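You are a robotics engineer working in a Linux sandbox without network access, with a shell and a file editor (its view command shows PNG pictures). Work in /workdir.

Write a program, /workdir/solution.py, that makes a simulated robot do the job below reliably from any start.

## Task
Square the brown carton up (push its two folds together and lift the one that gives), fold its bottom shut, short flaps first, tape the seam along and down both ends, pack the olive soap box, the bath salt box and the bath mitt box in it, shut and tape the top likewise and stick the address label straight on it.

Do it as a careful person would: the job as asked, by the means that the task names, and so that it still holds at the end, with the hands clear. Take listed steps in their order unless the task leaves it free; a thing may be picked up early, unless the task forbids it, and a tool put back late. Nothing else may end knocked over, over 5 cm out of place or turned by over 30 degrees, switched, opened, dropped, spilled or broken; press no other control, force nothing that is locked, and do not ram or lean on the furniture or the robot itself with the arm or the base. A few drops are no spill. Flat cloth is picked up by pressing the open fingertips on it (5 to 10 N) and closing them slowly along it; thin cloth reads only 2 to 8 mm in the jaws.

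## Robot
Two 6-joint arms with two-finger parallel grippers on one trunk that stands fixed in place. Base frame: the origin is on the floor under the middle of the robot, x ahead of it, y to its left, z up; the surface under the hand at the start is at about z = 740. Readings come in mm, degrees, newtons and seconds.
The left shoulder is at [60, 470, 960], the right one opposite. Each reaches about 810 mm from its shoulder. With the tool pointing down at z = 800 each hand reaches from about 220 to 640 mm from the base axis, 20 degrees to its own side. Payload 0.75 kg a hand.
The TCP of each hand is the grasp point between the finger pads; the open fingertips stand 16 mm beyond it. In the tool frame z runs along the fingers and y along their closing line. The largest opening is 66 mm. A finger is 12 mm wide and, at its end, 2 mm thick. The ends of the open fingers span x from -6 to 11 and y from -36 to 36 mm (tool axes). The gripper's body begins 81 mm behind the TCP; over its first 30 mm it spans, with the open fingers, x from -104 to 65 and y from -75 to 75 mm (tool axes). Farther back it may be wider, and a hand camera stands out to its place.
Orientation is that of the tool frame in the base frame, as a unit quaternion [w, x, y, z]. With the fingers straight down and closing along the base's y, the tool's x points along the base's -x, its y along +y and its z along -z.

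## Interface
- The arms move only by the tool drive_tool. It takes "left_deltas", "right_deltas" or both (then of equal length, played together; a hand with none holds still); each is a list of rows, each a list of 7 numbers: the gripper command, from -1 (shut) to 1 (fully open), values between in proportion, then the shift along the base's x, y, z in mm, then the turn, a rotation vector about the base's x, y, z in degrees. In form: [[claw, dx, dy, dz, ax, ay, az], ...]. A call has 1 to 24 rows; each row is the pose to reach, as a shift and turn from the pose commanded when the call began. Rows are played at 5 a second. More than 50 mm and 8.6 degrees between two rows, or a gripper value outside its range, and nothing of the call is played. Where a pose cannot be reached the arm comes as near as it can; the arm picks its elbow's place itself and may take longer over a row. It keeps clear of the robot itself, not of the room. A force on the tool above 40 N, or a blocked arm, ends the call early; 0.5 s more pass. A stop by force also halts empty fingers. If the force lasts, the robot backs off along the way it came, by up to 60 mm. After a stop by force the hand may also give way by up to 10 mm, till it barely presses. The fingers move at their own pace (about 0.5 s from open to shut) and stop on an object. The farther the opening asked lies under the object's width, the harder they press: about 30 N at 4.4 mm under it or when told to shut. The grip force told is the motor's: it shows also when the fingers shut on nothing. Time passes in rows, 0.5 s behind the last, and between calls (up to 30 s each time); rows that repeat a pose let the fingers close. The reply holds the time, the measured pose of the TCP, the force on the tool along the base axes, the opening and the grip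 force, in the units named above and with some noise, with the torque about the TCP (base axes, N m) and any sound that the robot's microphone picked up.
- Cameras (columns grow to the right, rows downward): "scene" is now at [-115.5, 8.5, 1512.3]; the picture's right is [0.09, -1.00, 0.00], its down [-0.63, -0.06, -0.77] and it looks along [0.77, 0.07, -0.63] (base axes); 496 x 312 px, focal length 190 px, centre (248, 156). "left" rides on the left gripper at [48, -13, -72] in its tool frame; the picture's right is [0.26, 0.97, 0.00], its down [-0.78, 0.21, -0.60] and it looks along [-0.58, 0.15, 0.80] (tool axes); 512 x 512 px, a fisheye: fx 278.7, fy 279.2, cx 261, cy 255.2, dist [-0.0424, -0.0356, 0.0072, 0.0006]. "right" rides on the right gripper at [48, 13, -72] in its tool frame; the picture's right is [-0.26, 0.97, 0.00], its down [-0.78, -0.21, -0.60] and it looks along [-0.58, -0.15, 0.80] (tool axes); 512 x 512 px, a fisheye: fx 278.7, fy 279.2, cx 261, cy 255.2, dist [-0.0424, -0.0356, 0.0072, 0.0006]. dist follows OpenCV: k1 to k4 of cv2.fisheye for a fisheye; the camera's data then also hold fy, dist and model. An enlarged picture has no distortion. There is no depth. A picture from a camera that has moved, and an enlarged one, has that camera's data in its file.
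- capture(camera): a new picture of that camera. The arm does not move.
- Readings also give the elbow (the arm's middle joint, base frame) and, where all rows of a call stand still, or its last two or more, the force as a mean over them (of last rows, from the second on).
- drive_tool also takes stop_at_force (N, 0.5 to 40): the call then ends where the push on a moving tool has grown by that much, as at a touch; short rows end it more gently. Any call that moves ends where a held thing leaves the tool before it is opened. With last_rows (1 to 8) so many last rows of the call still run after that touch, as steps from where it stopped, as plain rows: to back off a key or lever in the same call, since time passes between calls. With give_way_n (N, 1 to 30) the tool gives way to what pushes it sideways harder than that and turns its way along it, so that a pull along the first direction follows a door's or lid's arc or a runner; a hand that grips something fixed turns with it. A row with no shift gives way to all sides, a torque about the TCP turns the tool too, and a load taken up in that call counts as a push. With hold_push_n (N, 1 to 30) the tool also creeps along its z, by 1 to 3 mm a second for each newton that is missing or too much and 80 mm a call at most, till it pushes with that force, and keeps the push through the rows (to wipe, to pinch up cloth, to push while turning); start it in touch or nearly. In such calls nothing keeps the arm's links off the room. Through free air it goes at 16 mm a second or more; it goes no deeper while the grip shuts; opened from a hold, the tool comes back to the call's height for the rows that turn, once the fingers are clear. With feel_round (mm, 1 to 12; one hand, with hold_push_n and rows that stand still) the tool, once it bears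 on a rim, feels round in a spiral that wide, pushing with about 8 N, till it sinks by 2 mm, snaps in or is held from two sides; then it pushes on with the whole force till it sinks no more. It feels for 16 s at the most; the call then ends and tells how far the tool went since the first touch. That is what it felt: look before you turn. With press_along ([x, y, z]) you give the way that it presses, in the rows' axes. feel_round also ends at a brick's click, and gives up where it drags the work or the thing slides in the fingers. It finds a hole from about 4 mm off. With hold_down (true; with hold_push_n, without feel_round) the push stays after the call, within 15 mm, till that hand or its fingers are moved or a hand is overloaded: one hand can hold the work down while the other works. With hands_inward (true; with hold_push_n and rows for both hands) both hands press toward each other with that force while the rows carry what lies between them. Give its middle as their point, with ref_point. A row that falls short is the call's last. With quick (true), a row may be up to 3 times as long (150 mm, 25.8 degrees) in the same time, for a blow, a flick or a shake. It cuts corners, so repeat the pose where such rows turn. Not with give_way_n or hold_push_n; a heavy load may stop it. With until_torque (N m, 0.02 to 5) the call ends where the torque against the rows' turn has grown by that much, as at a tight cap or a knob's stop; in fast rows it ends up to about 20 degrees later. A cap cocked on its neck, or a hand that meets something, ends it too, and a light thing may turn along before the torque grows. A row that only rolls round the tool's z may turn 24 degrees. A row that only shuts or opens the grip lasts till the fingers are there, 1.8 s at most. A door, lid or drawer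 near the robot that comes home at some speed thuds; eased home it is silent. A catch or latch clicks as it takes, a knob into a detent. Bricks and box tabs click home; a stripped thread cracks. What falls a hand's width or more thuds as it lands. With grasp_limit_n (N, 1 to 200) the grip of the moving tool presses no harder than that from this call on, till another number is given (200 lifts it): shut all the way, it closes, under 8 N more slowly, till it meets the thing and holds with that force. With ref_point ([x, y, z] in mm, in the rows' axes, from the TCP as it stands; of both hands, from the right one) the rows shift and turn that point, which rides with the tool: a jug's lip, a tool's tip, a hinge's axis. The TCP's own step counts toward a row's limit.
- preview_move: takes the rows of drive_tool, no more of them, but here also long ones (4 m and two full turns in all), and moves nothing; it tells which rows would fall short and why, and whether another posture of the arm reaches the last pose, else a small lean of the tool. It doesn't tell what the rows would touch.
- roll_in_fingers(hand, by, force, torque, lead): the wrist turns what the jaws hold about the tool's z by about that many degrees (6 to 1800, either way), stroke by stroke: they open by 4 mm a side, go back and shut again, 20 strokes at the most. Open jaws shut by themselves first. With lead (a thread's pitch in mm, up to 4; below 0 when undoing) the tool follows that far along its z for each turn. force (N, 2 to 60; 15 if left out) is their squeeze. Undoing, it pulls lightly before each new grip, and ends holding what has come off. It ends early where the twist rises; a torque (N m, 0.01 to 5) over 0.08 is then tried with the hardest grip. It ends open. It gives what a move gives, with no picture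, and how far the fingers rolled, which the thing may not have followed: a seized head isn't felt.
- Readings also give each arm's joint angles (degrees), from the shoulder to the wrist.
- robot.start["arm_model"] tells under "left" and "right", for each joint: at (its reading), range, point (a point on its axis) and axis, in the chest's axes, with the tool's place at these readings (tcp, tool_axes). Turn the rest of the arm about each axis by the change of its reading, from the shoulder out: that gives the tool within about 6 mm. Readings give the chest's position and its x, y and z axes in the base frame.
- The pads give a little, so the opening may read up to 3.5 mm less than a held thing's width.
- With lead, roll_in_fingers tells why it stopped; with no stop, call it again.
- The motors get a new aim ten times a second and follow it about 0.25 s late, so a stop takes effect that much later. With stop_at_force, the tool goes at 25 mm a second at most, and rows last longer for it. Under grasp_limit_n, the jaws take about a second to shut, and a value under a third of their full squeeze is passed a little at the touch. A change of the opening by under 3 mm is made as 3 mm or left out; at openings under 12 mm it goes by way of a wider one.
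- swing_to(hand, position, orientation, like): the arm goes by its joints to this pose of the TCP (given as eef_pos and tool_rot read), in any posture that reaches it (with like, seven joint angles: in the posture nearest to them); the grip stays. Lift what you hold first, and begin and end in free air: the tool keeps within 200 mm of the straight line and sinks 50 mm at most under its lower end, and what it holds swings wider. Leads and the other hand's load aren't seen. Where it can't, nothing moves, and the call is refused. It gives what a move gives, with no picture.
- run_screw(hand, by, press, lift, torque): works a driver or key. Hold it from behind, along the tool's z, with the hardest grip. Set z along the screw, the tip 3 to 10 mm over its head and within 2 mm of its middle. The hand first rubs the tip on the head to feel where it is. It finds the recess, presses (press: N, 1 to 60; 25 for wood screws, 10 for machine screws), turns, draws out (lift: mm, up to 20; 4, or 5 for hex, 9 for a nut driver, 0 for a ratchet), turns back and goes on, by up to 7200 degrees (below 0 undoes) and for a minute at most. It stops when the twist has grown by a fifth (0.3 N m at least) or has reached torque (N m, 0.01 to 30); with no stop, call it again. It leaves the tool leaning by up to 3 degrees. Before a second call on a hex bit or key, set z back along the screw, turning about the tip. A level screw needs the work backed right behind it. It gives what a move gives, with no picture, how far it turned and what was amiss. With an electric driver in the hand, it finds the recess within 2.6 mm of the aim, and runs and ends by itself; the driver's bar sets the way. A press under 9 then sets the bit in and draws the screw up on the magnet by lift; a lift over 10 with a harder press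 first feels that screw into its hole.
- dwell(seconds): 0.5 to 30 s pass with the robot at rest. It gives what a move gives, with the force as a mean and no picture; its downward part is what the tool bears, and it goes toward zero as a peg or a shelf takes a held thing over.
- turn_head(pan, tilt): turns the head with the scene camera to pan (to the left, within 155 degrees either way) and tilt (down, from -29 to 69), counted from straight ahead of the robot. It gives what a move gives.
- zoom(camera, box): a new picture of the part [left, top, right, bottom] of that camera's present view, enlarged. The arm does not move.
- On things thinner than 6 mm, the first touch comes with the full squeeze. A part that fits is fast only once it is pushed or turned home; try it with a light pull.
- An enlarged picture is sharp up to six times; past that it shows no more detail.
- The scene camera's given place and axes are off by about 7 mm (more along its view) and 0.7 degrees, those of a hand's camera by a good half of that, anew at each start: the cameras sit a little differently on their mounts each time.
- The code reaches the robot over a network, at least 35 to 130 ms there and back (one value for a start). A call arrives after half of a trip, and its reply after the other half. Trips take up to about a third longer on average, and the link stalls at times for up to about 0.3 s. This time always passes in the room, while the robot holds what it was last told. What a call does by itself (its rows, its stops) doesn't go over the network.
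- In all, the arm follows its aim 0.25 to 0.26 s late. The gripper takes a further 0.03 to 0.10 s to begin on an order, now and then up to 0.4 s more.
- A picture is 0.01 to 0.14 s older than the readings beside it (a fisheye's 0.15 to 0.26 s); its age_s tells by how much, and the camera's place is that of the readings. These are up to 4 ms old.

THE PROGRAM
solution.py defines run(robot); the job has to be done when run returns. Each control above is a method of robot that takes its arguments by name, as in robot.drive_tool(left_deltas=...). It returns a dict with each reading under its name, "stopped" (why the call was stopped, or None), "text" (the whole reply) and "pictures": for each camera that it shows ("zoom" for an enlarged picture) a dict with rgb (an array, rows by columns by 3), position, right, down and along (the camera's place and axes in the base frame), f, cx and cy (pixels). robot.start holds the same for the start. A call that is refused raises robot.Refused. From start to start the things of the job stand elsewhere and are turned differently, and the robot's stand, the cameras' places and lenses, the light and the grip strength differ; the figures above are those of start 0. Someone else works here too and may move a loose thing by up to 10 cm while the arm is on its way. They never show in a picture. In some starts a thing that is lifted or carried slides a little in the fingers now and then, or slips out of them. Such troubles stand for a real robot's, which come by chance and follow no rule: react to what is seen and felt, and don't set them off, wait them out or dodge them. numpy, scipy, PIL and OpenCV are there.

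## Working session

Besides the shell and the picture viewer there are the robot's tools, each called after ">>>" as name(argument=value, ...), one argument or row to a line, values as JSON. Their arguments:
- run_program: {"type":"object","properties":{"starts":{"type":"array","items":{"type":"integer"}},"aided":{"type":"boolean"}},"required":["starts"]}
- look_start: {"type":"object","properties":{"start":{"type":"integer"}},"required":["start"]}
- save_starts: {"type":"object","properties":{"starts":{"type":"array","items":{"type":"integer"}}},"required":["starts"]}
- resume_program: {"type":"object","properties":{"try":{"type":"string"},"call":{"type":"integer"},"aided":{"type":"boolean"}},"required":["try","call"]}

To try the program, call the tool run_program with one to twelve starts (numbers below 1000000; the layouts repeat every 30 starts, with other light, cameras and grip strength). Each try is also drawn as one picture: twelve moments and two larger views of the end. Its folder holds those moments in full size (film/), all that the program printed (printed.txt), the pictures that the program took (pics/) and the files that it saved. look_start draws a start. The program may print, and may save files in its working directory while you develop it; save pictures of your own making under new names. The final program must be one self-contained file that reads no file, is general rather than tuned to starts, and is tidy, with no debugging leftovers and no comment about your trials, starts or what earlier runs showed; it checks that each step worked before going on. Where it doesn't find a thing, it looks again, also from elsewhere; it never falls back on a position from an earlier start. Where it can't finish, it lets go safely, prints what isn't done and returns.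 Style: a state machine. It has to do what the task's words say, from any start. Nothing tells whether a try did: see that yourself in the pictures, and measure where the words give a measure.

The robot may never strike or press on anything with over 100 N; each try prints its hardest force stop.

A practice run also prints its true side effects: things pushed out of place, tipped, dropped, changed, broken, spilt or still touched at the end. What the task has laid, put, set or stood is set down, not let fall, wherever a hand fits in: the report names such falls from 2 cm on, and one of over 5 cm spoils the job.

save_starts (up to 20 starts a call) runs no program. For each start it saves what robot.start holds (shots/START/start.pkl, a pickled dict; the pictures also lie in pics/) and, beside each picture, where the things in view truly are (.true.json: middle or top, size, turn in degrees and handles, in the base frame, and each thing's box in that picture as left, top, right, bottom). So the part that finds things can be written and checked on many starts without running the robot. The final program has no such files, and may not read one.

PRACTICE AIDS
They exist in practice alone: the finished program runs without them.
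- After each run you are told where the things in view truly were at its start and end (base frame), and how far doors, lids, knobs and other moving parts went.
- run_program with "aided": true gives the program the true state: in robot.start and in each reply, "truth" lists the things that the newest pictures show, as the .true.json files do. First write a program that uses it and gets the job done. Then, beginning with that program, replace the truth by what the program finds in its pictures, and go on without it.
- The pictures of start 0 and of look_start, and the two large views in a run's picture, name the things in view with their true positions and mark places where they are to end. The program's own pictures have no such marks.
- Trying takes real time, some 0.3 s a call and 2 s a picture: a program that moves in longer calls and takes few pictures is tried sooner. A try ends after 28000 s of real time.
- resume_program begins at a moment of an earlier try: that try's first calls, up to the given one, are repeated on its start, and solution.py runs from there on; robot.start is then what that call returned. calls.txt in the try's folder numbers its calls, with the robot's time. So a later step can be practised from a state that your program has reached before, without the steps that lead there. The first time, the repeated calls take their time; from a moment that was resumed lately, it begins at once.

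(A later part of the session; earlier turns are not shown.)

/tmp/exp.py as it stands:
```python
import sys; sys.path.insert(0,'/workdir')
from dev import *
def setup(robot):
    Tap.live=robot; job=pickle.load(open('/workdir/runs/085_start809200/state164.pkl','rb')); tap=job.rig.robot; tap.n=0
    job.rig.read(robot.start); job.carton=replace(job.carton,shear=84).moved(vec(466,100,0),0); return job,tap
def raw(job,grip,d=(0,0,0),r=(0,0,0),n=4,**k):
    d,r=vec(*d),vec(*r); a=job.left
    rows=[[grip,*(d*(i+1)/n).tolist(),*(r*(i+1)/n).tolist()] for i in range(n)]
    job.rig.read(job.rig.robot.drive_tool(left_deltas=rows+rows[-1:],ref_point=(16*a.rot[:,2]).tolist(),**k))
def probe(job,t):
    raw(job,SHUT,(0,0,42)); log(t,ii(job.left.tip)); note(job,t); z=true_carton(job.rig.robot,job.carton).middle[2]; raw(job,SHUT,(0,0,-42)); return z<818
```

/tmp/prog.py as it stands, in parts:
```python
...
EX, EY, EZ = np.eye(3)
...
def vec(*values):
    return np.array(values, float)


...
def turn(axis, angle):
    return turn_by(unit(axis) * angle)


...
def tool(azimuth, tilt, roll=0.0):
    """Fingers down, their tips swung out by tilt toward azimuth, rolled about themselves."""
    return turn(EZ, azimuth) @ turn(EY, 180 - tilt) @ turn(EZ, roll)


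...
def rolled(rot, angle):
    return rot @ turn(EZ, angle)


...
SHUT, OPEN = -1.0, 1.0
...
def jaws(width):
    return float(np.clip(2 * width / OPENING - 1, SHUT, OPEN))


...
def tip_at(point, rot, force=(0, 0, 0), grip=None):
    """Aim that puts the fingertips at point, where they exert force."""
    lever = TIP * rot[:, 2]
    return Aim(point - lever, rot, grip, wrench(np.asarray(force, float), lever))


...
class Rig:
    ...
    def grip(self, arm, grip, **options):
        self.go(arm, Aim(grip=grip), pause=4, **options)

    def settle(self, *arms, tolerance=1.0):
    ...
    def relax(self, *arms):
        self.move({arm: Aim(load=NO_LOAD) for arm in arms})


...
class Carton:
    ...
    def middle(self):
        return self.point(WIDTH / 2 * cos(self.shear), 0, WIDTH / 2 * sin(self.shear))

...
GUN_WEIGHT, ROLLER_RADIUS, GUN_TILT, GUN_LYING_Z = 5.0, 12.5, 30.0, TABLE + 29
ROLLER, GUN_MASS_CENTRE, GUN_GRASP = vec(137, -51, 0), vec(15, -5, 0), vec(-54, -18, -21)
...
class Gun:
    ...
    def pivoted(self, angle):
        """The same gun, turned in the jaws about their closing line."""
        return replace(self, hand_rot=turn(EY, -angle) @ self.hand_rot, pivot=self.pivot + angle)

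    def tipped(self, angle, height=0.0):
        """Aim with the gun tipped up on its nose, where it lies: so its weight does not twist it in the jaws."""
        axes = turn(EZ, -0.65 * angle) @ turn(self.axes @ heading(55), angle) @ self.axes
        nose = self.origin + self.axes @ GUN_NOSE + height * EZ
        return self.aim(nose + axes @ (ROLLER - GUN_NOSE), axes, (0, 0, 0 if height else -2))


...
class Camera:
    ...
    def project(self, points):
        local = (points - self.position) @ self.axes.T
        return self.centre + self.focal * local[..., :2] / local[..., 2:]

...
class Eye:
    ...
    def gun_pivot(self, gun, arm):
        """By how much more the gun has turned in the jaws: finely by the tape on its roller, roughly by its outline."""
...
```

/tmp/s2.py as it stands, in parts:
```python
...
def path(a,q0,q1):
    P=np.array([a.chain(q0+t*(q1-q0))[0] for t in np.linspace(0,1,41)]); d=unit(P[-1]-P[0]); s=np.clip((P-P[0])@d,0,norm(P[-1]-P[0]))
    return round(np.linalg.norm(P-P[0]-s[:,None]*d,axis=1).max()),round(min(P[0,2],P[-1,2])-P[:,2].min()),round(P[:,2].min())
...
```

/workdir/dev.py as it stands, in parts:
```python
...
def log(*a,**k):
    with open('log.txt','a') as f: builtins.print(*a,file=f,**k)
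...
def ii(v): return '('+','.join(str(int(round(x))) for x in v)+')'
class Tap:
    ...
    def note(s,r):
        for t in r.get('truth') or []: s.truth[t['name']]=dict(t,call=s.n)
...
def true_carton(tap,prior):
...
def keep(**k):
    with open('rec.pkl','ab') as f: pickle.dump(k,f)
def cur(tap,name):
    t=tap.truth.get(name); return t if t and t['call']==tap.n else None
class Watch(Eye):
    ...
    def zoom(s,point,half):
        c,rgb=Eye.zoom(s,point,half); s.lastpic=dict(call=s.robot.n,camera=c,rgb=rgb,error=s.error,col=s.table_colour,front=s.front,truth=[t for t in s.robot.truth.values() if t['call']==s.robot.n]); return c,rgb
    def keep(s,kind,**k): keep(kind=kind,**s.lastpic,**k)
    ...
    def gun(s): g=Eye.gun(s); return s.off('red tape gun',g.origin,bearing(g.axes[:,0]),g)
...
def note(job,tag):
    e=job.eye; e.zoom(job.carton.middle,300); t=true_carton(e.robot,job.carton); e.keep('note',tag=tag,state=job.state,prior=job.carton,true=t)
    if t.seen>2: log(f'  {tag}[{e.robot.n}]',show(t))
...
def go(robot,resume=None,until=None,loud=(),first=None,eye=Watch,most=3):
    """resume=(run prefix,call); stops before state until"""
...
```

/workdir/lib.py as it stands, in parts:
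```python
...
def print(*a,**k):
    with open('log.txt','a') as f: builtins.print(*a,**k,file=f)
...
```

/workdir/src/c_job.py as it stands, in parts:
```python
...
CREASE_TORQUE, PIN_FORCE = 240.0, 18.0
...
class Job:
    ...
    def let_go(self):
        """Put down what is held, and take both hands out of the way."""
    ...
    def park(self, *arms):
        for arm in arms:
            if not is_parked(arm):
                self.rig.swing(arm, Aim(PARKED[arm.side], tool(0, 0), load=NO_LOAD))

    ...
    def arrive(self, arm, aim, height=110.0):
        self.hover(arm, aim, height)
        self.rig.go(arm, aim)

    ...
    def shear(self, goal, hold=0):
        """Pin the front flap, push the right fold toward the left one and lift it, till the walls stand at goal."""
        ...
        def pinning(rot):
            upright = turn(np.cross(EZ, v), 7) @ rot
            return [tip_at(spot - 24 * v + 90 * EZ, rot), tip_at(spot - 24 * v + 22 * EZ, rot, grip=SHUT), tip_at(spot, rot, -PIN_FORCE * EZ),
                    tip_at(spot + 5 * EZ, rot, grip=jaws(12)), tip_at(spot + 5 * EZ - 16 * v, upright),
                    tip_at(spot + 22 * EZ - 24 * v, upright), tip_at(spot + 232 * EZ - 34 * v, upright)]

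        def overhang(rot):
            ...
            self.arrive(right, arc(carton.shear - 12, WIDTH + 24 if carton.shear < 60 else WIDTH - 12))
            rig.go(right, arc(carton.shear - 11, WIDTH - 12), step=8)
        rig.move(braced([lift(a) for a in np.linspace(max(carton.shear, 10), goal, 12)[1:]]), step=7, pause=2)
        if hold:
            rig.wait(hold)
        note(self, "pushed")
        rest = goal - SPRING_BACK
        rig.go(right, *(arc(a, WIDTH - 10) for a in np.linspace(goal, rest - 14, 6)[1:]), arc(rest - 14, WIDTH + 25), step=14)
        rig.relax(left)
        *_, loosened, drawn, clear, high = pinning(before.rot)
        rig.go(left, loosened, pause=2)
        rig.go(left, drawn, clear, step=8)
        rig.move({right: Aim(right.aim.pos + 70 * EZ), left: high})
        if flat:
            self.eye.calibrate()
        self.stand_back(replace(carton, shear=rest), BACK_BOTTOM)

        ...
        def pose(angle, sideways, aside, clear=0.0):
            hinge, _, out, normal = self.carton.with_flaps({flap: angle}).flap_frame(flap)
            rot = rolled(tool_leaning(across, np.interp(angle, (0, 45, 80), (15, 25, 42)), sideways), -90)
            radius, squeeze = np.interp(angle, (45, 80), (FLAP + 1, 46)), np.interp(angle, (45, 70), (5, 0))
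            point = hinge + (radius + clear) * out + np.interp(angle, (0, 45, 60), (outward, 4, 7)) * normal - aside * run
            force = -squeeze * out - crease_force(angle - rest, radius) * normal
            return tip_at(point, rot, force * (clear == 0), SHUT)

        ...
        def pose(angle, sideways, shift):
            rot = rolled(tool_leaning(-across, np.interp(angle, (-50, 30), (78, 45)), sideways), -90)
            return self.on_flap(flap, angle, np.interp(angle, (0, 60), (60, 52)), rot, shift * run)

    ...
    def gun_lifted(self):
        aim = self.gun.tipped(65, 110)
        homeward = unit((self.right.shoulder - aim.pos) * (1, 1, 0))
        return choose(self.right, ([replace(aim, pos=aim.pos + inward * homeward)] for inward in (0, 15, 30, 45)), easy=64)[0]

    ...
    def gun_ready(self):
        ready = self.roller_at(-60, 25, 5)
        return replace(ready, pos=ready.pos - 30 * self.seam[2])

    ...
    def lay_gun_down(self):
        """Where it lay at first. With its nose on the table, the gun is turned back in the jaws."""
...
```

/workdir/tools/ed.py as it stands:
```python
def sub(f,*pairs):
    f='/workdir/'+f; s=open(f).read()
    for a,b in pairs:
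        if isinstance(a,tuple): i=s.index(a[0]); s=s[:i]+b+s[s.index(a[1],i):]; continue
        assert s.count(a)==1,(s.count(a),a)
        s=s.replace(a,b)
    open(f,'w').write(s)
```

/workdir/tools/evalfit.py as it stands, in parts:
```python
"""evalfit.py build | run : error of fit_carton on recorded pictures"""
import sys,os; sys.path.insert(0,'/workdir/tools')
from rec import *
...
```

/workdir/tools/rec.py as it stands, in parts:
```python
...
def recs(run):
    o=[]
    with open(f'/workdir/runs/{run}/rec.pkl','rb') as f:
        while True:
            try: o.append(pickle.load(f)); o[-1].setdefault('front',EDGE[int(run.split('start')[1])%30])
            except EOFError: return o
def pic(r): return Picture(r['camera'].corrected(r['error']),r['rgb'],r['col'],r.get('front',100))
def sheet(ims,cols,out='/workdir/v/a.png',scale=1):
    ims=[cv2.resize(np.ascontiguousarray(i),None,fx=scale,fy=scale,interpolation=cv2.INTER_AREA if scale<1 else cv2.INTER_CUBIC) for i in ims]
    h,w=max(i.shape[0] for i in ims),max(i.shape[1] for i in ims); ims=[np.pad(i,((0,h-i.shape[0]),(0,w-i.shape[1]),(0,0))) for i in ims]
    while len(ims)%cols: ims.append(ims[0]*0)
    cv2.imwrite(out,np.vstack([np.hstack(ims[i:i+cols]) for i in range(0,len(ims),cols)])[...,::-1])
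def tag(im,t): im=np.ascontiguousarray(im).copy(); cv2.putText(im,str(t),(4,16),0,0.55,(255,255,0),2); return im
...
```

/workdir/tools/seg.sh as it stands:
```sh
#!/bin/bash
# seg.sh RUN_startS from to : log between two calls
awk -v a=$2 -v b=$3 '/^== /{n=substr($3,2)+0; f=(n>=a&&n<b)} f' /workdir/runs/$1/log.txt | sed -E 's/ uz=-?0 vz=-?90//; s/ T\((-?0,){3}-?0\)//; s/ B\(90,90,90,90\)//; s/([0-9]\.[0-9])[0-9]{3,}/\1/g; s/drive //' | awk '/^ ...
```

>>> resume_program(
  try="085_start809200",
  call=183,
  aided=true,
)

```text
start 809200: the program ran to its end; ended at 377 s after 57 calls; force stops 0; side effects: none; picture: runs/088_start809200/film.png
truly, at the start (base frame, mm): brown carton middle [433.0, 193.0, 742.0], turned -76.0 degrees; olive soap box middle [400.0, 567.0, 776.0], turned -103.0 degrees; brown carton inside top [392.0, 183.0, 813.0], turned -76.0 degrees; bath salt box middle [467.0, 511.0, 781.0], turned -103.0 degrees; bath mitt box middle [551.0, 527.0, 779.0], turned -103.0 degrees; address label middle [432.0, -325.0, 815.0], turned -81.0 degrees; brown carton back bottom flap middle [385.0, 37.0, 751.0], turned to 0.0 degrees (shut 90.0, open 0.0); brown carton front bottom flap middle [352.0, 173.0, 742.0], turned to 0.0 degrees (shut 90.0, open 0.0); brown carton left bottom flap middle [348.0, 203.0, 748.0], turned to 0.0 degrees (shut 90.0, open 0.0); brown carton back wall middle [467.0, 57.0, 751.0], turned to 178.0 degrees (shut 90.0, open 0.0); gift board middle [471.0, 530.0, 744.0], turned -103.0 degrees; brown carton left wall middle [426.0, 222.0, 748.0], turned to 2.0 degrees (shut 90.0, open 0.0); red tape gun middle [425.0, -163.0, 769.0], turned -2.0 degrees; brown carton back top flap middle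 [548.0, 77.0, 751.0], turned to 0.0 degrees (shut 90.0, open 0.0); brown carton left top flap middle [504.0, 241.0, 748.0], turned to 0.0 degrees (shut 90.0, open 0.0); label feeder middle [470.0, -319.0, 777.0], turned -81.0 degrees
truly, at the end (base frame, mm): brown carton middle [464.0, 92.0, 742.0], turned -90.0 degrees; olive soap box middle [400.0, 567.0, 776.0], turned -103.0 degrees; brown carton inside top [422.0, 92.0, 814.0], turned -90.0 degrees; bath salt box middle [467.0, 511.0, 781.0], turned -103.0 degrees; bath mitt box middle [551.0, 527.0, 779.0], turned -103.0 degrees; address label middle [432.0, -325.0, 815.0], turned -81.0 degrees; brown carton front bottom flap middle [381.0, 92.0, 742.0], turned to -0.0 degrees (shut 90.0, open 0.0); brown carton left bottom flap middle [384.0, 180.0, 813.0], turned to 0.0 degrees (shut 90.0, open 0.0); brown carton right wall middle [465.0, -23.0, 812.0], turned to 78.4 degrees (shut 90.0, open 0.0); brown carton right bottom flap middle [385.0, -24.0, 812.0], turned to 0.0 degrees (shut 90.0, open 0.0); brown carton back wall middle [465.0, 64.0, 883.0], turned to 101.6 degrees (shut 90.0, open 0.0); brown carton back bottom flap middle [388.0, 64.0, 904.0], turned to -35.9 degrees (shut 90.0, open 0.0); brown carton left wall middle [464.0, 180.0, 813.0], turned to 78.4 degrees (shut 90.0, open 0.0); brown carton right top flap middle [545.0, -23.0, 812.0], turned to 0.0 degrees (shut 90.0, open 0.0); brown carton back top flap middle [549.0, 65.0, 883.0], turned to 0.1 degrees (shut 90.0, open 0.0); red tape gun middle [426.0, -161.0, 769.0], turned -3.0 degrees
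truly, parts that move: brown carton back bottom flap turns from 90 (shut) to 0 (open) degrees: 0 at the start, -35.9 to 0 on the way, -35.9 at the end; brown carton front bottom flap turns from 90 (shut) to 0 (open) degrees: 0 at the start, 0 to 1.2 on the way, -0 at the end; brown carton left bottom flap turns from 90 (shut) to 0 (open) degrees: 0 at the start, 0 to 0 on the way, 0 at the end; brown carton back wall turns from 90 (shut) to 0 (open) degrees: 178 at the start, 88 to 178 on the way, 101.6 at the end; brown carton left wall turns from 90 (shut) to 0 (open) degrees: 2 at the start, 2 to 92 on the way, 78.4 at the end; brown carton back top flap turns from 90 (shut) to 0 (open) degrees: 0 at the start, 0 to 0.1 on the way, 0.1 at the end; brown carton left top flap turns from 90 (shut) to 0 (open) degrees: 0 at the start, 0 to 0 on the way, 0 at the end; brown carton right bottom flap turns from 90 (shut) to 0 (open) degrees: 0 at the start, 0 to 0 on the way, 0 at the end
```

```bash
cd /workdir; cut -c1-90 runs/088_start809200/log.txt
```

```text
(367,93,751)
(367,92,751)
  none lifted[4] mid(473,98,831) u-90 uz=2 vz=-7 th=92 B(1,0,-36,0) T(0,0,0,0)
none (367,89,783)
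  none[8] mid(474,96,834) u-90 uz=2 vz=-9 th=92 B(1,0,-36,0) T(1,0,0,0)
(367,90,752)
  v+8 lifted[12] mid(472,83,834) u-90 uz=-6 vz=-6 th=87 B(1,0,-36,0) T(0,0,0,0)
v+8 (367,89,783)
  v+8[16] mid(474,90,834) u-90 uz=2 vz=-9 th=86 B(1,0,-36,0) T(1,0,0,0)
(365,90,745)
  v-8 lifted[20] mid(472,86,828) u-90 uz=0 vz=-9 th=84 B(0,0,-36,0) T(0,0,0,0)
v-8 (367,90,783)
  v-8[24] mid(475,85,834) u-89 uz=-2 vz=-10 th=84 B(0,0,-36,0) T(0,0,0,0)
(368,90,751)
  v+14 lifted[28] mid(475,86,827) u-89 uz=0 vz=-9 th=82 B(0,0,-36,0) T(0,0,0,0)
v+14 (366,90,783)
  v+14[32] mid(473,90,837) u-90 uz=7 vz=-7 th=82 B(1,0,-36,0) T(0,0,0,0)
(366,89,745)
  v-14 lifted[36] mid(473,81,827) u-90 uz=-0 vz=-8 th=80 B(0,0,-36,0) T(0,0,0,0)
v-14 (367,89,784)
  v-14[40] mid(475,81,833) u-88 uz=-2 vz=-10 th=80 B(0,0,-36,0) T(0,0,0,0)
(368,90,753)
  v+22 lifted[44] mid(476,85,827) u-88 uz=0 vz=-9 th=80 B(0,0,-36,0) T(0,0,0,0)
v+22 (366,90,783)
  v+22[48] mid(473,87,837) u-90 uz=6 vz=-7 th=80 B(1,0,-36,0) T(0,0,0,0)
(366,88,747)
  v-22 lifted[52] mid(464,78,813) u-90 uz=0 vz=-0 th=78 B(0,0,-36,0) T(0,0,0,0)
v-22 (367,89,783)
  v-22[56] mid(464,78,813) u-90 uz=0 vz=-0 th=78 B(0,0,-36,0) T(0,0,0,0)
```

```bash
cd /workdir; cat > solution.py <<'E'
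import sys; sys.path.insert(0,'/workdir'); sys.path.insert(0,'/tmp')
from dev import *
E
cat /tmp/exp.py >> solution.py; cat >> solution.py <<'E'
def run(robot):
    job,tap=setup(robot); a=job.left; z=a.rot[:,2].copy()
    raw(job,SHUT,(0,0,-26)); log(ii(a.tip))
    for name,axis,ang in (('none',EX,0),('roll+12',z,12),('roll-12',z,-12),('roll+20',z,20),('roll-20',z,-20),('roll+30',z,30),('roll-30',z,-30)):
        raw(job,SHUT,r=axis*ang,n=4); log(ii(a.tip)); raw(job,SHUT,(0,0,48)); note(job,name+' lifted')
        if true_carton(job.rig.robot,job.carton).middle[2]<817: break
        raw(job,SHUT,r=-axis*ang,n=4); raw(job,SHUT,(0,0,-48))
E
```

```text
(no output)
```

>>> resume_program(
  try="085_start809200",
  call=183,
  aided=true,
)

```text
start 809200: the program ran to its end; ended at 338 s after 24 calls; force stops 0; side effects: none; picture: runs/089_start809200/film.png
truly, at the start (base frame, mm): brown carton middle [433.0, 193.0, 742.0], turned -76.0 degrees; olive soap box middle [400.0, 567.0, 776.0], turned -103.0 degrees; brown carton inside top [392.0, 183.0, 813.0], turned -76.0 degrees; bath salt box middle [467.0, 511.0, 781.0], turned -103.0 degrees; bath mitt box middle [551.0, 527.0, 779.0], turned -103.0 degrees; address label middle [432.0, -325.0, 815.0], turned -81.0 degrees; brown carton back bottom flap middle [385.0, 37.0, 751.0], turned to 0.0 degrees (shut 90.0, open 0.0); brown carton front bottom flap middle [352.0, 173.0, 742.0], turned to 0.0 degrees (shut 90.0, open 0.0); brown carton left bottom flap middle [348.0, 203.0, 748.0], turned to 0.0 degrees (shut 90.0, open 0.0); brown carton back wall middle [467.0, 57.0, 751.0], turned to 178.0 degrees (shut 90.0, open 0.0); gift board middle [471.0, 530.0, 744.0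], turned -103.0 degrees; brown carton left wall middle [426.0, 222.0, 748.0], turned to 2.0 degrees (shut 90.0, open 0.0); red tape gun middle [425.0, -163.0, 769.0], turned -2.0 degrees; brown carton back top flap middle [548.0, 77.0, 751.0], turned to 0.0 degrees (shut 90.0, open 0.0); brown carton left top flap middle [504.0, 241.0, 748.0], turned to 0.0 degrees (shut 90.0, open 0.0); label feeder middle [470.0, -319.0, 777.0], turned -81.0 degrees
truly, at the end (base frame, mm): brown carton middle [461.0, 110.0, 742.0], turned -80.0 degrees; olive soap box middle [400.0, 567.0, 776.0], turned -103.0 degrees; brown carton inside top [420.0, 102.0, 814.0], turned -80.0 degrees; bath salt box middle [467.0, 511.0, 781.0], turned -103.0 degrees; bath mitt box middle [551.0, 527.0, 779.0], turned -103.0 degrees; address label middle [432.0, -325.0, 815.0], turned -81.0 degrees; brown carton front bottom flap middle [378.0, 95.0, 742.0], turned to -0.0 degrees (shut 90.0, open 0.0); brown carton right bottom flap middle [401.0, -7.0, 813.0], turned to 0.0 degrees (shut 90.0, open 0.0); brown carton left bottom flap middle [365.0, 194.0, 814.0], turned to 0.0 degrees (shut 90.0, open 0.0); brown carton back bottom flap middle [386.0, 91.0, 906.0], turned to -35.9 degrees (shut 90.0, open 0.0); brown carton right wall middle [479.0, 7.0, 814.0], turned to 87.9 degrees (shut 90.0, open 0.0); brown carton back wall middle [462.0, 105.0, 885.0], turned to 92.1 degrees (shut 90.0, open 0.0); brown carton left wall middle [443.0, 208.0, 814.0], turned to 87.9 degrees (shut 90.0, open 0.0); red tape gun middle [426.0, -161.0, 769.0], turned -3.0 degrees; brown carton right top flap middle [558.0, 21.0, 813.0], turned to 0.0 degrees (shut 90.0, open 0.0); brown carton front top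 flap middle [543.0, 125.0, 742.0], turned to 0.5 degrees (shut 90.0, open 0.0)
truly, parts that move: brown carton back bottom flap turns from 90 (shut) to 0 (open) degrees: 0 at the start, -35.9 to 0 on the way, -35.9 at the end; brown carton front bottom flap turns from 90 (shut) to 0 (open) degrees: 0 at the start, 0 to 0.8 on the way, -0 at the end; brown carton left bottom flap turns from 90 (shut) to 0 (open) degrees: 0 at the start, 0 to 0 on the way, 0 at the end; brown carton back wall turns from 90 (shut) to 0 (open) degrees: 178 at the start, 88 to 178 on the way, 92.1 at the end; brown carton left wall turns from 90 (shut) to 0 (open) degrees: 2 at the start, 2 to 92 on the way, 87.9 at the end; brown carton back top flap turns from 90 (shut) to 0 (open) degrees: 0 at the start, 0 to 0 on the way, 0 at the end; brown carton left top flap turns from 90 (shut) to 0 (open) degrees: 0 at the start, 0 to 0 on the way, 0 at the end; brown carton right bottom flap turns from 90 (shut) to 0 (open) degrees: 0 at the start, 0 to 0 on the way, 0 at the end
```

```bash
cd /workdir; cut -c1-90 runs/089_start809200/log.txt
```

```text
(369,90,744)
(369,89,744)
  none lifted[4] mid(473,93,831) u-90 uz=-1 vz=-8 th=91 B(0,0,-36,0) T(0,0,0,0)
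(371,88,744)
  roll+12 lifted[9] mid(474,89,830) u-93 uz=0 vz=-9 th=90 B(0,0,-36,0) T(0,0,0,0)
(370,87,745)
  roll-12 lifted[14] mid(471,104,829) u-84 uz=-0 vz=-8 th=89 B(0,0,-36,0) T(0,0,0,0)
(372,89,745)
  roll+20 lifted[19] mid(473,88,830) u-93 uz=0 vz=-8 th=88 B(0,0,-36,0) T(0,0,0,0)
(370,88,745)
  roll-20 lifted[24] mid(461,107,814) u-80 uz=-0 vz=-0 th=88 B(0,0,-36,0) T(0,0,0,0)
```

```bash
cd /workdir
cat > /tmp/e.py <<'E'
import sys; sys.path.insert(0,'/workdir/tools')
from ed import *
sub('src/c_job.py',
("""            upright = turn(np.cross(EZ, v), 7) @ rot
            return [tip_at(spot - 24 * v + 90 * EZ, rot), tip_at(spot - 24 * v + 22 * EZ, rot, grip=SHUT), tip_at(spot, rot, -PIN_FORCE * EZ),
                    tip_at(spot + 5 * EZ, rot, grip=jaws(12)), tip_at(spot + 5 * EZ - 16 * v, upright),
                    tip_at(spot + 22 * EZ - 24 * v, upright), tip_at(spot + 232 * EZ - 34 * v, upright)]
""","""            \"\"\"The fingertips dig into the card, so they are twisted out of it and drawn off its edge.\"\"\"
            upright, twisted = turn(np.cross(EZ, v), 7) @ rot, rolled(rot, -28 * np.sign(rot[2, 1]))
            return [tip_at(spot - 24 * v + 90 * EZ, rot), tip_at(spot - 24 * v + 22 * EZ, rot, grip=SHUT),
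                    tip_at(spot, rot, -PIN_FORCE * EZ), tip_at(spot, rot, -6 * EZ), tip_at(spot, twisted, -6 * EZ),
                    tip_at(spot + 2 * EZ, twisted), tip_at(spot + 5 * EZ, rot, grip=jaws(12)), tip_at(spot + 5 * EZ - 16 * v, upright),
                    tip_at(spot + 22 * EZ - 24 * v, upright), tip_at(spot + 232 * EZ - 34 * v, upright)]
"""),
("""        rig.relax(left)
        *_, loosened, drawn, clear, high = pinning(before.rot)
        rig.go(left, loosened, pause=2)
""","""        *loosening, drawn, clear, high = pinning(before.rot)[3:]
        rig.go(left, *loosening, pause=2)
"""))
E
python3 /tmp/e.py; W=170 tools/seg.sh 085_start202029 280 700
```

```text
recover@283:[284] R p(484,-160,1132) e[-1.4  4.7 -1.3] F(11,7,-2) w21.6 heard: snap
review_taping@296:  wide[298] mid(346,-49,859) u-29 th=90  err(1,1,0) yaw0 tilt90
take_gun@298:  tape gun[300] (447,-345) -15 None
  tape gun[306] (446,-345) -13 err(1,-1) 3
  roller[312] u,w,z (-58,-29,29) lean 5 rips 3 true-believed in gun axes(-5,-2,-24) tilt 83 w21.9
  pivot 6 2.0 272
hold_flaps@313:  conf[316] mid(345,-49,859) u-30 th=90  ERR(0,0,0) yaw-1 th-1 
  e649  glim[318] mid(343,-54,859) u-29 th=90  ERR(0,0,0) yaw-0 th-1 
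tape_first_end@318:!! tape first end: the tape does not stick
recover@329:[335] R p(377,-318,774) e[ 7.3 18.9 12. ] F(-1,-1,-1) w50.0 right hand out of reach, approached as far as the arm can: row 1 (row 1: the arm can't take that p
!! recover: a move was stopped (out of reach)
recover@335:[340] R p(368,-331,758) e[-2.1  5.4 -3.8] F(-1,0,-1) w49.7 right hand out of reach, approached as far as the arm can: row 1 (row 1: the arm can't take that po
!! recover: a move was stopped (out of reach)
recover@340:review_taping@352:  wide[354] mid(347,-50,859) u-30 th=90  err(1,0,0) yaw-0 tilt90
take_gun@354:  tape gun[356] (432,-348) -17 None
  tape gun[361] (432,-349) -14 err(2,0) 3
  roller[367] u,w,z (-58,-31,25) lean 5 rips 3 true-believed in gun axes(-1,-1,-20) tilt 108 w21.9
  pivot 13 17.4 273
!! take gun: the tape gun has turned in the jaws
recover@368:review_taping@378:  wide[380] mid(346,-49,859) u-29 th=90  err(2,0,0) yaw0 tilt90
take_gun@380:  tape gun[382] (434,-333) -16 None
  tape gun[387] (434,-335) -12 err(2,-1) 2
  roller[393] u,w,z (-57,-31,22) lean 4 rips 3 true-believed in gun axes(0,-1,-18) tilt 106 w21.6
  pivot 12 17.0 273
!! take gun: the tape gun has turned in the jaws
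recover@394:
```

```bash
cd /workdir; grep -n "def gun_pivot" -A32 src/c_eye.py; grep -n "def is_taped" -A22 src/c_eye.py; grep -h "finger_force\|grip" runs/085_start202029/printed.txt | head
```

```text
415:    def gun_pivot(self, gun, arm):
416-        """By how much more the gun has turned in the jaws: finely by the tape on its roller, roughly by its outline."""
417-        origin, axes = gun.pose(arm.pos, arm.rot)
418-        picture = self.look(origin + axes @ (ROLL + ROLLER) / 2, 230)
419-        outline_score, tape = gun_score(picture), 2 * ramp(picture.warmth, 0.8, 1.1) - 1
420-
421-        def roller_score(x):
422-            origin, axes = gun.pivoted(x[0]).pose(arm.pos, arm.rot)
423-            return picture.total(tape, [origin + (ROLLER_FRONT + x[1] * EY) @ axes.T]) / picture.camera.scale(origin) ** 2
424-
425-        rough = max(range(-30, 41), key=lambda angle: outline_score(*gun.pivoted(angle).pose(arm.pos, arm.rot))) - PLATE_BIAS
426-        start = max(itertools.product(range(rough - 6, rough + 10), range(-18, 13, 3)), key=roller_score)
427-        area, (fine, _) = climb(roller_score, start, (0.6, 2), 2)
428-        print("  pivot", rough, round(fine, 1), round(area))
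429-        return fine if area > 180 else rough * (abs(rough) > 8)
430-
431-    def is_raised(self, carton, flap):
432-        """Whether a flap of the flat carton casts a shadow on the one below it."""
433-        picture = self.look(carton.middle, 300)
434-        hinge, along, out, _ = carton.with_flaps({flap: 0.0}).flap_frame(flap)
435-        points = hinge + np.linspace(-0.35, 0.35, 15)[:, None] * along + np.arange(-60, 58, 3)[:, None, None] * out
436-        light = picture.values(picture.light, points).mean(axis=1)
437-        print("  shadow", round(float(np.median(light) - light.min()), 2))
438-        return np.median(light) - light.min() > 0.5
439-
440-    def find(self, name, colour, place, half_width, fit, least_share):
441-        """A thing that shows as a patch of colour in a region: where that lies, then the thing's shape fitted to it."""
442-        def attempt():
443-            spot = self.overview().blob(colour, place, place[0, 2])
444-            if spot is not None:
445-                thing, share = fit(self.look(spot, half_width), spot)
446-                return thing if share > least_share else None
447-
394:    def is_taped(self, top, run, across):
395-        """Whether the seam, and the wall under its last end, are warmer in colour than the card on either side."""
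396-        seam = top + np.arange(-90, 91, 15)[:, None] * run
397-        wall = top + SEAM / 2 * run - vec(12, 22, 32)[:, None] * EZ
398-        picture = self.look(top, 260)
399-        points = np.vstack([seam, wall])[:, None] + vec(-12, 12, -48, -40, 40, 48)[:, None] * across
400-        warmth = picture.values(cv2.GaussianBlur(picture.warmth, (0, 0), 1), points)
401-        contrast = warmth[:, :2].min(axis=1) - np.median(warmth[:, 2:], axis=1)
402-        print("  tape", np.round(100 * contrast).astype(int).tolist())
403-        return contrast[:len(seam)].min() > 0.2 and contrast[len(seam):].min() > 0.04
404-
405-    def shows_inside(self, carton, kind):
406-        picture = self.look(carton.middle, 300)
407-        inside = np.array([carton.point(u * LENGTH / 2, v * HEIGHT / 2, w * WIDTH) for u in (-1, 1) for v in (0, 1) for w in (0, 1)])
408-        return picture.total(picture.colours[kind.colour], [inside]) > 300 * picture.camera.scale(carton.middle) ** 2
409-
410-    def still_shows(self, label):
411-        picture = self.look(label.middle, 180)
412-        print("  white", picture.share(picture.colours["white"], [label.corners]))
413-        return picture.share(picture.colours["white"], [label.corners]) > 0.3
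414-
415-    def gun_pivot(self, gun, arm):
416-        """By how much more the gun has turned in the jaws: finely by the tape on its roller, roughly by its outline."""
```

```bash
cd /workdir; W=170 tools/seg.sh 085_start202029 235 283; cat > /tmp/a.py <<'E'
import sys; sys.path.insert(0,'/workdir/tools')
from rec import *
R='085_start202029'
rs=[r for r in recs(R) if r['kind']=='held gun']
print([(r['call'],r['state']) for r in rs])
ims=[]
for r in rs:
    im=np.ascontiguousarray(r['rgb']).copy(); c=pic(r).camera; o,A=r['origin'],r['axes']
    for S,col in ((HANDLE_SHAPE,(0,255,0)),(ROLL_SHAPE,(0,255,255)),(ROLLER_FRONT,(255,0,255))):
        h=cv2.convexHull(np.round(c.project(o+S@A.T)).astype(np.int32)); cv2.polylines(im,[h],True,col,1)
    ims.append(tag(im,r['call']))
sheet(ims,4,scale=0.66)
E
python3 /tmp/a.py
```

```text
take_gun@243:  tape gun[245] (435,-333) -16 None
  tape gun[251] (435,-335) -13 err(2,-1) 2
  roller[257] u,w,z (-60,-26,31) lean 5 rips 0 true-believed in gun axes(-2,-1,-7) tilt 95 w21.9
  pivot 2 4.3 282
hold_flaps@258:  conf[261] mid(345,-49,859) u-30 th=90 B(54,90,51,90)  ERR(0,0,0) yaw-0 th-2 
  e547  glim[263] mid(344,-49,859) u-30 th=90  ERR(0,1,0) yaw-1 th-2 
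tape_first_end@263:[273] R p(443,-96,1081) e[-20.5  24.9  -2.8] F(7,0,-11) w25.4 heard: rip
[274] R p(444,-96,1104) e[-20.3  25.1  -0.9] F(7,-1,-10) w25.4 heard: rip
  roller[276] u,w,z (-1,-9,23) lean -0 rips 2 true-believed in gun axes(12,0,-7) tilt 98 w21.9
  pivot 5 4.1 224
  miss [-12.   17.1   1.4]
  miss [-6.3  5.9 -0.1]
[280] R p(444,-102,1103) e[  4.7  -4.3 -14.7] F(0,-4,-4) w23.5 heard: rip
  roller[281] u,w,z (17,-10,-7) lean 1 rips 3 true-believed in gun axes(10,8,-2) tilt 91 w23.5
  pivot -2 6.6 -260
  landed 3.4 3
  sunk 19.1
!! tape first end: the roller has not come onto the flaps
[(257, 'take_gun'), (276, 'tape_first_end'), (281, 'tape_first_end'), (312, 'take_gun'), (367, 'take_gun'), (393, 'take_gun')]
```

View /workdir/v/a.png

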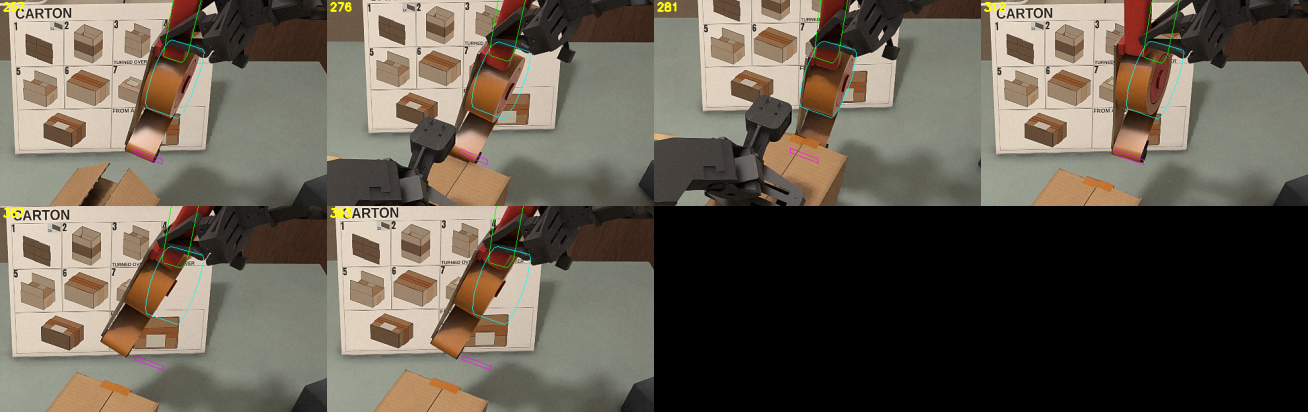

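```bash
cd /workdir; cat > /tmp/a.py <<'E'
import sys; sys.path.insert(0,'/workdir/tools')
from rec import *
R='085_start202029'
rs=[r for r in recs(R) if r['kind']=='held gun'][:4]
ims=[]
for r in rs:
    im=cv2.resize(np.ascontiguousarray(r['rgb']),None,fx=2,fy=2,interpolation=cv2.INTER_CUBIC); c=pic(r).camera; o,A=r['origin'],r['axes']
    for S,col in ((HANDLE_SHAPE,(0,255,0)),(ROLL_SHAPE,(0,255,255)),(ROLLER_FRONT,(255,0,255))):
        h=cv2.convexHull(np.round(2*c.project(o+S@A.T)).astype(np.int32)); cv2.polylines(im,[h],True,col,1)
    ims.append(tag(im[:,320:720],r['call']))
sheet(ims,4,scale=0.85)
E
python3 /tmp/a.py; for d in runs/083_* runs/085_*; do echo -n "${d#runs/} "; awk '/^== /{s=$2} s=="tape_first_end"&&/heard/{match($0,/ w[0-9.]+/); printf "%s", substr($0,RSTART,RLENGTH)} (s=="take_gun"||s=="tape_first_end")&&/roller/{match($0,/axes\([^)]*\) tilt [0-9]+/); x=substr($0,RSTART+4,RLENGTH-4); sub(/ tilt /,"",x); printf " %s%s", (s=="take_gun"?"|":""), x}' $d/log.txt | cut -c1-230; echo; done | grep -v '^$'
```

```text
083_start0  |(-3,2,4)91 w23.5 w23.5 (1,2,2)92 w21.6 (1,1,5)90 w21.6 (1,1,3)90 |(-2,3,4)91 w23.0 w23.0 w23.3 (1,3,0)93 w21.6 (1,2,4)91 w21.6 (1,2,3)91
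083_start1  |(-3,-3,0)93 w23.4 w23.4 (1,-3,1)93 w21.6 (1,-3,3)92 w21.6 (1,-4,4)90 |(-2,-5,2)92 w23.1 w23.1 w23.4 (2,-4,0)94 w21.6 (1,-5,5)91 w21.6 (2,-6,4)90
083_start20  |(-2,3,-4)92 w23.6 w23.6 (1,2,-3)92 w21.7 (0,0,0)90 w21.7 (1,0,-1)90 |(-1,1,-4)92 w23.2 w23.2 w23.2 (1,3,-5)94 w21.7 (0,-1,2)90 w21.7 (0,-1,0)90
083_start22 
083_start27  |(-3,-1,-1)91 w23.2 w23.2 (0,-1,-2)93 w21.5 (0,-2,3)90 w21.5 (0,-3,1)90 |(-3,-2,-1)93 w23.5 w23.8 w23.8 (0,-3,0)92 w21.8 (0,-3,1)91 w21.8 (0,-4,2)90
083_start54  |(-1,-2,-5)94 w24.8 w24.8 (4,-2,-4)95 w23.0 (3,-8,3)89 w22.7 (4,-9,2)90 |(0,-1,-5)93 w24.6 w24.6 (5,-1,-5)95 w22.7 (3,-9,4)89 w23.2 (4,-11,1)90 |(0,-1,-6)94 w25.1 w25.1 (5,-2,-7)96 w23.0 (3,-9,4)89 w23.2 (3,-10,2)90 |(1,-2,-6)94 
083_start59  |(0,-2,-12)105 |(-1,-3,1)93 w24.1 w24.1 (3,-3,0)96 w22.1 (3,-8,8)90 w22.1 (3,-8,6)90 |(-2,-4,1)93 w24.1 w24.1 w24.1 (2,-4,-1)95 w21.8 (1,-7,6)91 w22.1 (1,-8,5)90
083_start7  |(-2,2,1)91 w24.4 w24.4 w21.8 (2,2,-1)94 w21.8 (2,1,2)92 w21.8 (1,0,3)90 |(-3,2,-1)92 w23.7 w23.9 w23.9 (0,2,-1)94 w22.1 (1,-1,3)91 w22.1 (0,-1,3)90
085_start108281  |(-4,-1,-8)93 w23.1 w23.5 (-1,-1,-6)93 w21.8 (-1,-3,-4)91 w21.8 (0,-3,-3)90 |(-3,-2,-8)92 w23.1 w23.1 w23.1 w21.8 (1,-2,-7)91 w21.8 (1,-4,-6)90 w21.8 (0,-3,-6)90
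085_start199203  |(-2,0,-4)93 w23.3 w23.3 (3,2,-4)95 w21.6 (2,-3,3)90 w21.6 (2,-3,0)90 |(-3,2,-5)93 w22.8 w23.0 w23.0 (0,1,-5)94 w21.6 (-1,-1,0)91 w21.6 (-1,-1,1)90
085_start202029  |(-2,-1,-7)95 w25.4 w25.4 (12,0,-7)98 w23.5 (10,8,-2)91  |(-5,-2,-24)83 |(-1,-1,-20)108 |(0,-1,-18)106
085_start318433  |(-3,2,-1)91 w23.4 w23.4 w21.8 (0,2,-2)93 w21.8 (0,0,1)90 w21.8 (-1,0,1)90 |(-1,2,-5)95 w23.1 w23.1 w23.1 (1,4,-3)95 w21.4 (0,1,3)91 w21.4 (0,-1,2)90
085_start595219  |(-4,-4,2)91 w23.2 w23.5 (0,-4,-1)95 (1,-5,-1)95 w21.6 (1,-6,-1)94 |(-5,-4,1)92 w23.5 w23.8 (-1,-5,2)93 w21.6 (0,-6,5)90 w21.6 (0,-7,5)90 |(-5,-3,2)93 w23.2 w23.5 w23.5 (-1,-4,3)92 w21.6 (-1,-5,5)90 w21.6 (-1,-6,4)90
085_start607626  |(-3,-1,0)91 w22.8 w23.1 (-1,-2,0)92 w21.7 (-1,-3,3)91 w21.7 (0,-3,3)91 |(-3,-1,2)91 w22.8 w22.8 w22.8 (0,-1,0)92 w21.7 (0,-2,3)90 w21.7 (-1,-2,3)90
085_start692404  |(-2,5,1)92 w23.4 w23.4 (0,6,0)93 w21.8 (0,4,3)91 w21.8 (-1,4,3)90 |(-3,4,1)92 w22.8 w22.8 w22.8 (-2,5,-1)94 w21.4 (-2,4,3)91 w21.4 (-3,4,2)91
085_start809200 
```

View /workdir/v/a.png

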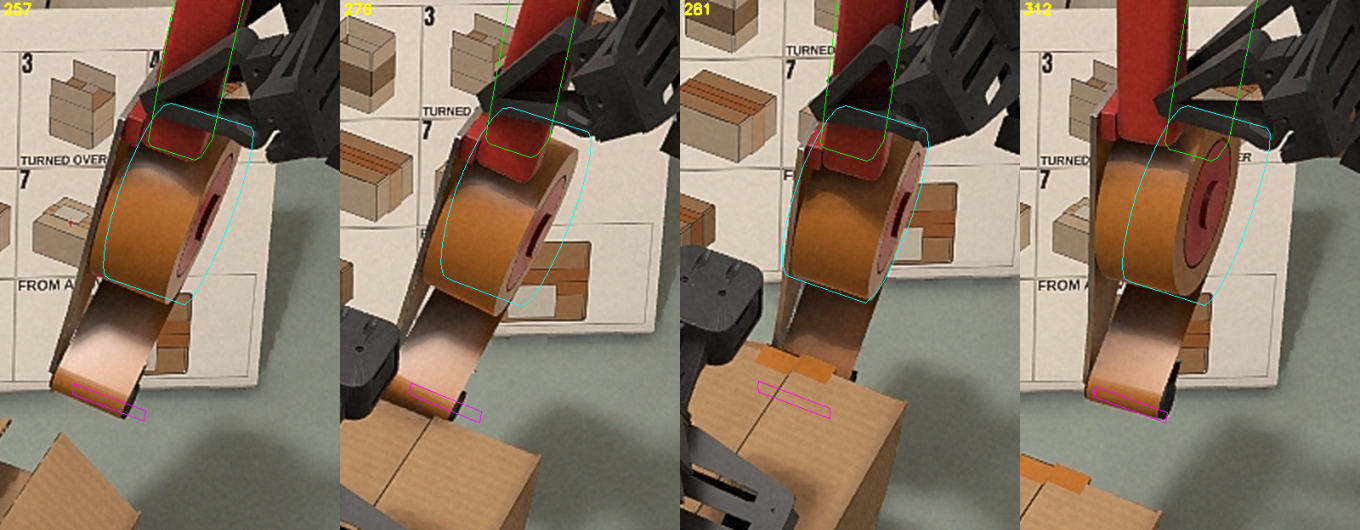

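```bash
cd /workdir; cat >> dev.py <<'E'
def load(robot,run,call):
    Tap.live=robot; return pickle.load(open(f'/workdir/runs/{run}/state{call}.pkl','rb'))
def gun_truth(job,tag):
    g,a,e=job.gun,job.right,job.eye; o,G=g.pose(a.pos,a.rot); e.zoom(o+G@vec(60,-20,0),250); t=cur(e.robot,'red tape gun')
    e.keep('held gun',state=tag,origin=o,axes=G,gun=replace(g),pos=a.pos,rot=a.rot,carton=job.carton,width=a.width)
    log(f"  {tag}[{e.robot.n}] t-b{ii(G.T@(vec(*t['centre'])-o))} tilt {t['tilt']} vs {np.degrees(np.arccos(G[2,2])):.0f} foot {t['foot_top_z'][0]} w{a.width:.1f} F{e.robot.last.get('right_finger_force')}")
E
cat > solution.py <<'E'
import sys; sys.path.insert(0,'/workdir')
from dev import *
def run(robot):
    job=load(robot,'085_start202029',243); rig,right=job.rig,job.right
    for n in range(4):
        job.gun=gun=job.eye.gun()
        grasp = tip_at(gun.origin + gun.axes @ GUN_GRASP, gun.axes @ tool(0, GUN_TILT, 180), grip=jaws(50))
        job.arrive(right, replace(grasp, pos=grasp.pos - 55 * grasp.rot[:, 2]), 70); rig.settle(right, tolerance=1.5)
        rig.go(right, grasp, step=10); rig.grip(right, SHUT)
        gun.hand_pos, gun.hand_rot = gun.axes.T @ (right.pos - gun.origin), gun.axes.T @ right.rot
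        gun_truth(job,'grip')
        for aa in ((5,15,25),(35,45),(55,65)):
            rig.go(right,*(gun.tipped(a) for a in aa),step=14,swivel=5); gun_truth(job,f'tip{aa[-1]}')
        rig.go(right, gun.tipped(65, 25), job.gun_lifted(), step=20); gun_truth(job,'lifted')
        rig.go(right, job.gun_ready()); gun_truth(job,'ready')
        job.gun=gun.pivoted(job.eye.gun_pivot(gun,right))
        try: job.lay_gun_down()
        except Trouble as t: log(t,right.joints); job.held=None; job.let_go()
        job.park(right)
E
```

```text
(no output)
```

>>> resume_program(
  try="085_start202029",
  call=243,
  aided=true,
)

```text
start 202029: the program ran to its end; ended at 567 s after 106 calls; force stops 0; side effects: none; picture: runs/090_start202029/film.png
truly, at the start (base frame, mm): brown carton middle [454.0, -33.0, 742.0], turned -72.0 degrees; olive soap box middle [493.0, 191.0, 776.0], turned -11.0 degrees; brown carton inside top [414.0, -46.0, 813.0], turned -72.0 degrees; bath salt box middle [547.0, 260.0, 781.0], turned -11.0 degrees; bath mitt box middle [527.0, 343.0, 779.0], turned -11.0 degrees; address label middle [462.0, -558.0, 815.0], turned -67.0 degrees; brown carton back bottom flap middle [417.0, -192.0, 751.0], turned to 0.0 degrees (shut 90.0, open 0.0); brown carton left bottom flap middle [369.0, -29.0, 748.0], turned to 0.0 degrees (shut 90.0, open 0.0); brown carton front bottom flap middle [374.0, -59.0, 742.0], turned to 0.0 degrees (shut 90.0, open 0.0); brown carton left wall middle [445.0, -5.0, 748.0], turned to 2.0 degrees (shut 90.0, open 0.0); brown carton back wall middle [497.0, -167.0, 751.0], turned to 178.0 degrees (shut 90.0, open 0.0); brown carton left top flap middle [521.0, 20.0, 748.0], turned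 to 0.0 degrees (shut 90.0, open 0.0); red tape gun middle [433.0, -337.0, 769.0], turned -14.0 degrees; gift board middle [527.0, 264.0, 744.0], turned -11.0 degrees; brown carton front top flap middle [534.0, -8.0, 742.0], turned to 0.0 degrees (shut 90.0, open 0.0); brown carton back top flap middle [577.0, -141.0, 751.0], turned to 0.0 degrees (shut 90.0, open 0.0)
truly, at the end (base frame, mm): brown carton middle [311.0, -112.0, 859.0], turned -29.0 degrees; olive soap box middle [493.0, 191.0, 776.0], turned -11.0 degrees; brown carton inside top [346.0, -50.0, 901.0], turned -29.0 degrees; bath salt box middle [547.0, 260.0, 781.0], turned -11.0 degrees; bath mitt box middle [527.0, 343.0, 779.0], turned -11.0 degrees; address label middle [462.0, -558.0, 815.0], turned -67.0 degrees; label feeder middle [497.0, -543.0, 777.0], turned -67.0 degrees
truly, parts that move: brown carton back bottom flap turns from 90 (shut) to 0 (open) degrees: 0 at the start, -81.3 to 90.3 on the way, 52.5 at the end; brown carton left bottom flap turns from 90 (shut) to 0 (open) degrees: 0 at the start, 0 to 121.7 on the way, 88.1 at the end; brown carton front bottom flap turns from 90 (shut) to 0 (open) degrees: 0 at the start, -1.5 to 90.8 on the way, 52.5 at the end; brown carton left wall turns from 90 (shut) to 0 (open) degrees: 2 at the start, 2 to 135 on the way, 91.5 at the end; brown carton back wall turns from 90 (shut) to 0 (open) degrees: 178 at the start, 45 to 178 on the way, 88.5 at the end; brown carton left top flap turns from 90 (shut) to 0 (open) degrees: 0 at the start, 0 to 0 on the way, 0 at the end; brown carton front top flap turns from 90 (shut) to 0 (open) degrees: 0 at the start, -1.8 to 3.8 on the way, 1.5 at the end; brown carton back top flap turns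 from 90 (shut) to 0 (open) degrees: 0 at the start, -1.2 to 3.9 on the way, 0.8 at the end
/workdir/dev.py:153: RuntimeWarning: invalid value encountered in arccos
  log(f"  {tag}[{e.robot.n}] t-b{ii(G.T@(vec(*t['centre'])-o))} tilt {t['tilt']} vs {np.degrees(np.arccos(G[2,2])):.0f} foot {t['foot_top_z'][0]} w{a.width:.1f} F{e.robot.last.get('right_finger_force')}")
```

```bash
cd /workdir; cut -c1-250 runs/090_start202029/log.txt
```

```text
  tape gun[245] (435,-334) -14 None
  grip[252] t-b(-2,-1,0) tilt 0 vs nan foot 740.0 w21.9 FNone
  tip25[254] t-b(-3,1,-1) tilt 26 vs 25 foot 734.0 w21.9 FNone
  tip45[256] t-b(-4,2,-4) tilt 47 vs 46 foot 729.0 w21.9 FNone
  tip65[258] t-b(-4,2,-6) tilt 69 vs 66 foot 731.0 w21.9 FNone
  lifted[260] t-b(-3,2,-7) tilt 70 vs 66 foot 842.0 w21.9 FNone
  ready[262] t-b(-3,-2,-8) tilt 96 vs 91 foot 926.0 w21.9 FNone
  pivot 5 5.0 272
  tape gun[273] (435,-334) -16 None
  grip[278] t-b(0,0,0) tilt 0 vs 0 foot 740.0 w21.9 FNone
  tip25[280] t-b(-7,0,-22) tilt 18 vs 25 foot 735.0 w22.1 FNone
  tip45[282] t-b(-8,2,-23) tilt 39 vs 45 foot 731.0 w22.1 FNone
  tip65[284] t-b(-9,3,-24) tilt 60 vs 65 foot 731.0 w21.9 FNone
  lifted[286] t-b(-9,1,-24) tilt 60 vs 66 foot 843.0 w21.9 FNone
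  ready[288] t-b(-8,-2,-24) tilt 84 vs 91 foot 926.0 w21.9 FNone
  pivot 6 2.0 267
[294] drive R p(377,-313,778) e[ 9.  22.2 15.7] F(-1,1,0) w49.7 right hand out of reach, approached as far as the arm can: row 1 (row 1: the arm can't take that pose from this posture; short by 0.0 mm and 4.0 degrees)
a move was stopped (out of reach) [ 38.7  19.8 138.3 -91.6  24.1 -41.8]
  tape gun[299] (439,-319) -12 None
  grip[304] t-b(-1,0,0) tilt 0 vs nan foot 740.0 w21.9 FNone
  tip25[306] t-b(-1,2,-1) tilt 25 vs 25 foot 734.0 w21.9 FNone
  tip45[308] t-b(-2,3,-2) tilt 46 vs 45 foot 729.0 w21.9 FNone
  tip65[310] t-b(-3,3,-4) tilt 68 vs 66 foot 731.0 w21.9 FNone
  lifted[312] t-b(-2,2,-6) tilt 69 vs 66 foot 837.0 w21.9 FNone
  ready[314] t-b(-2,-1,-8) tilt 95 vs 91 foot 921.0 w21.9 FNone
  pivot 4 4.7 278
  tape gun[325] (433,-335) -15 None
  grip[330] t-b(-1,-1,0) tilt 0 vs 0 foot 740.0 w21.9 FNone
  tip25[332] t-b(-2,1,-1) tilt 26 vs 25 foot 734.0 w21.9 FNone
  tip45[334] t-b(-3,1,-2) tilt 46 vs 45 foot 729.0 w21.9 FNone
  tip65[336] t-b(-4,2,-4) tilt 67 vs 66 foot 730.0 w21.9 FNone
  lifted[338] t-b(-3,2,-6) tilt 69 vs 66 foot 837.0 w21.9 FNone
  ready[340] t-b(-2,-1,-8) tilt 95 vs 91 foot 923.0 w21.9 FNone
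  pivot 5 4.7 278
```

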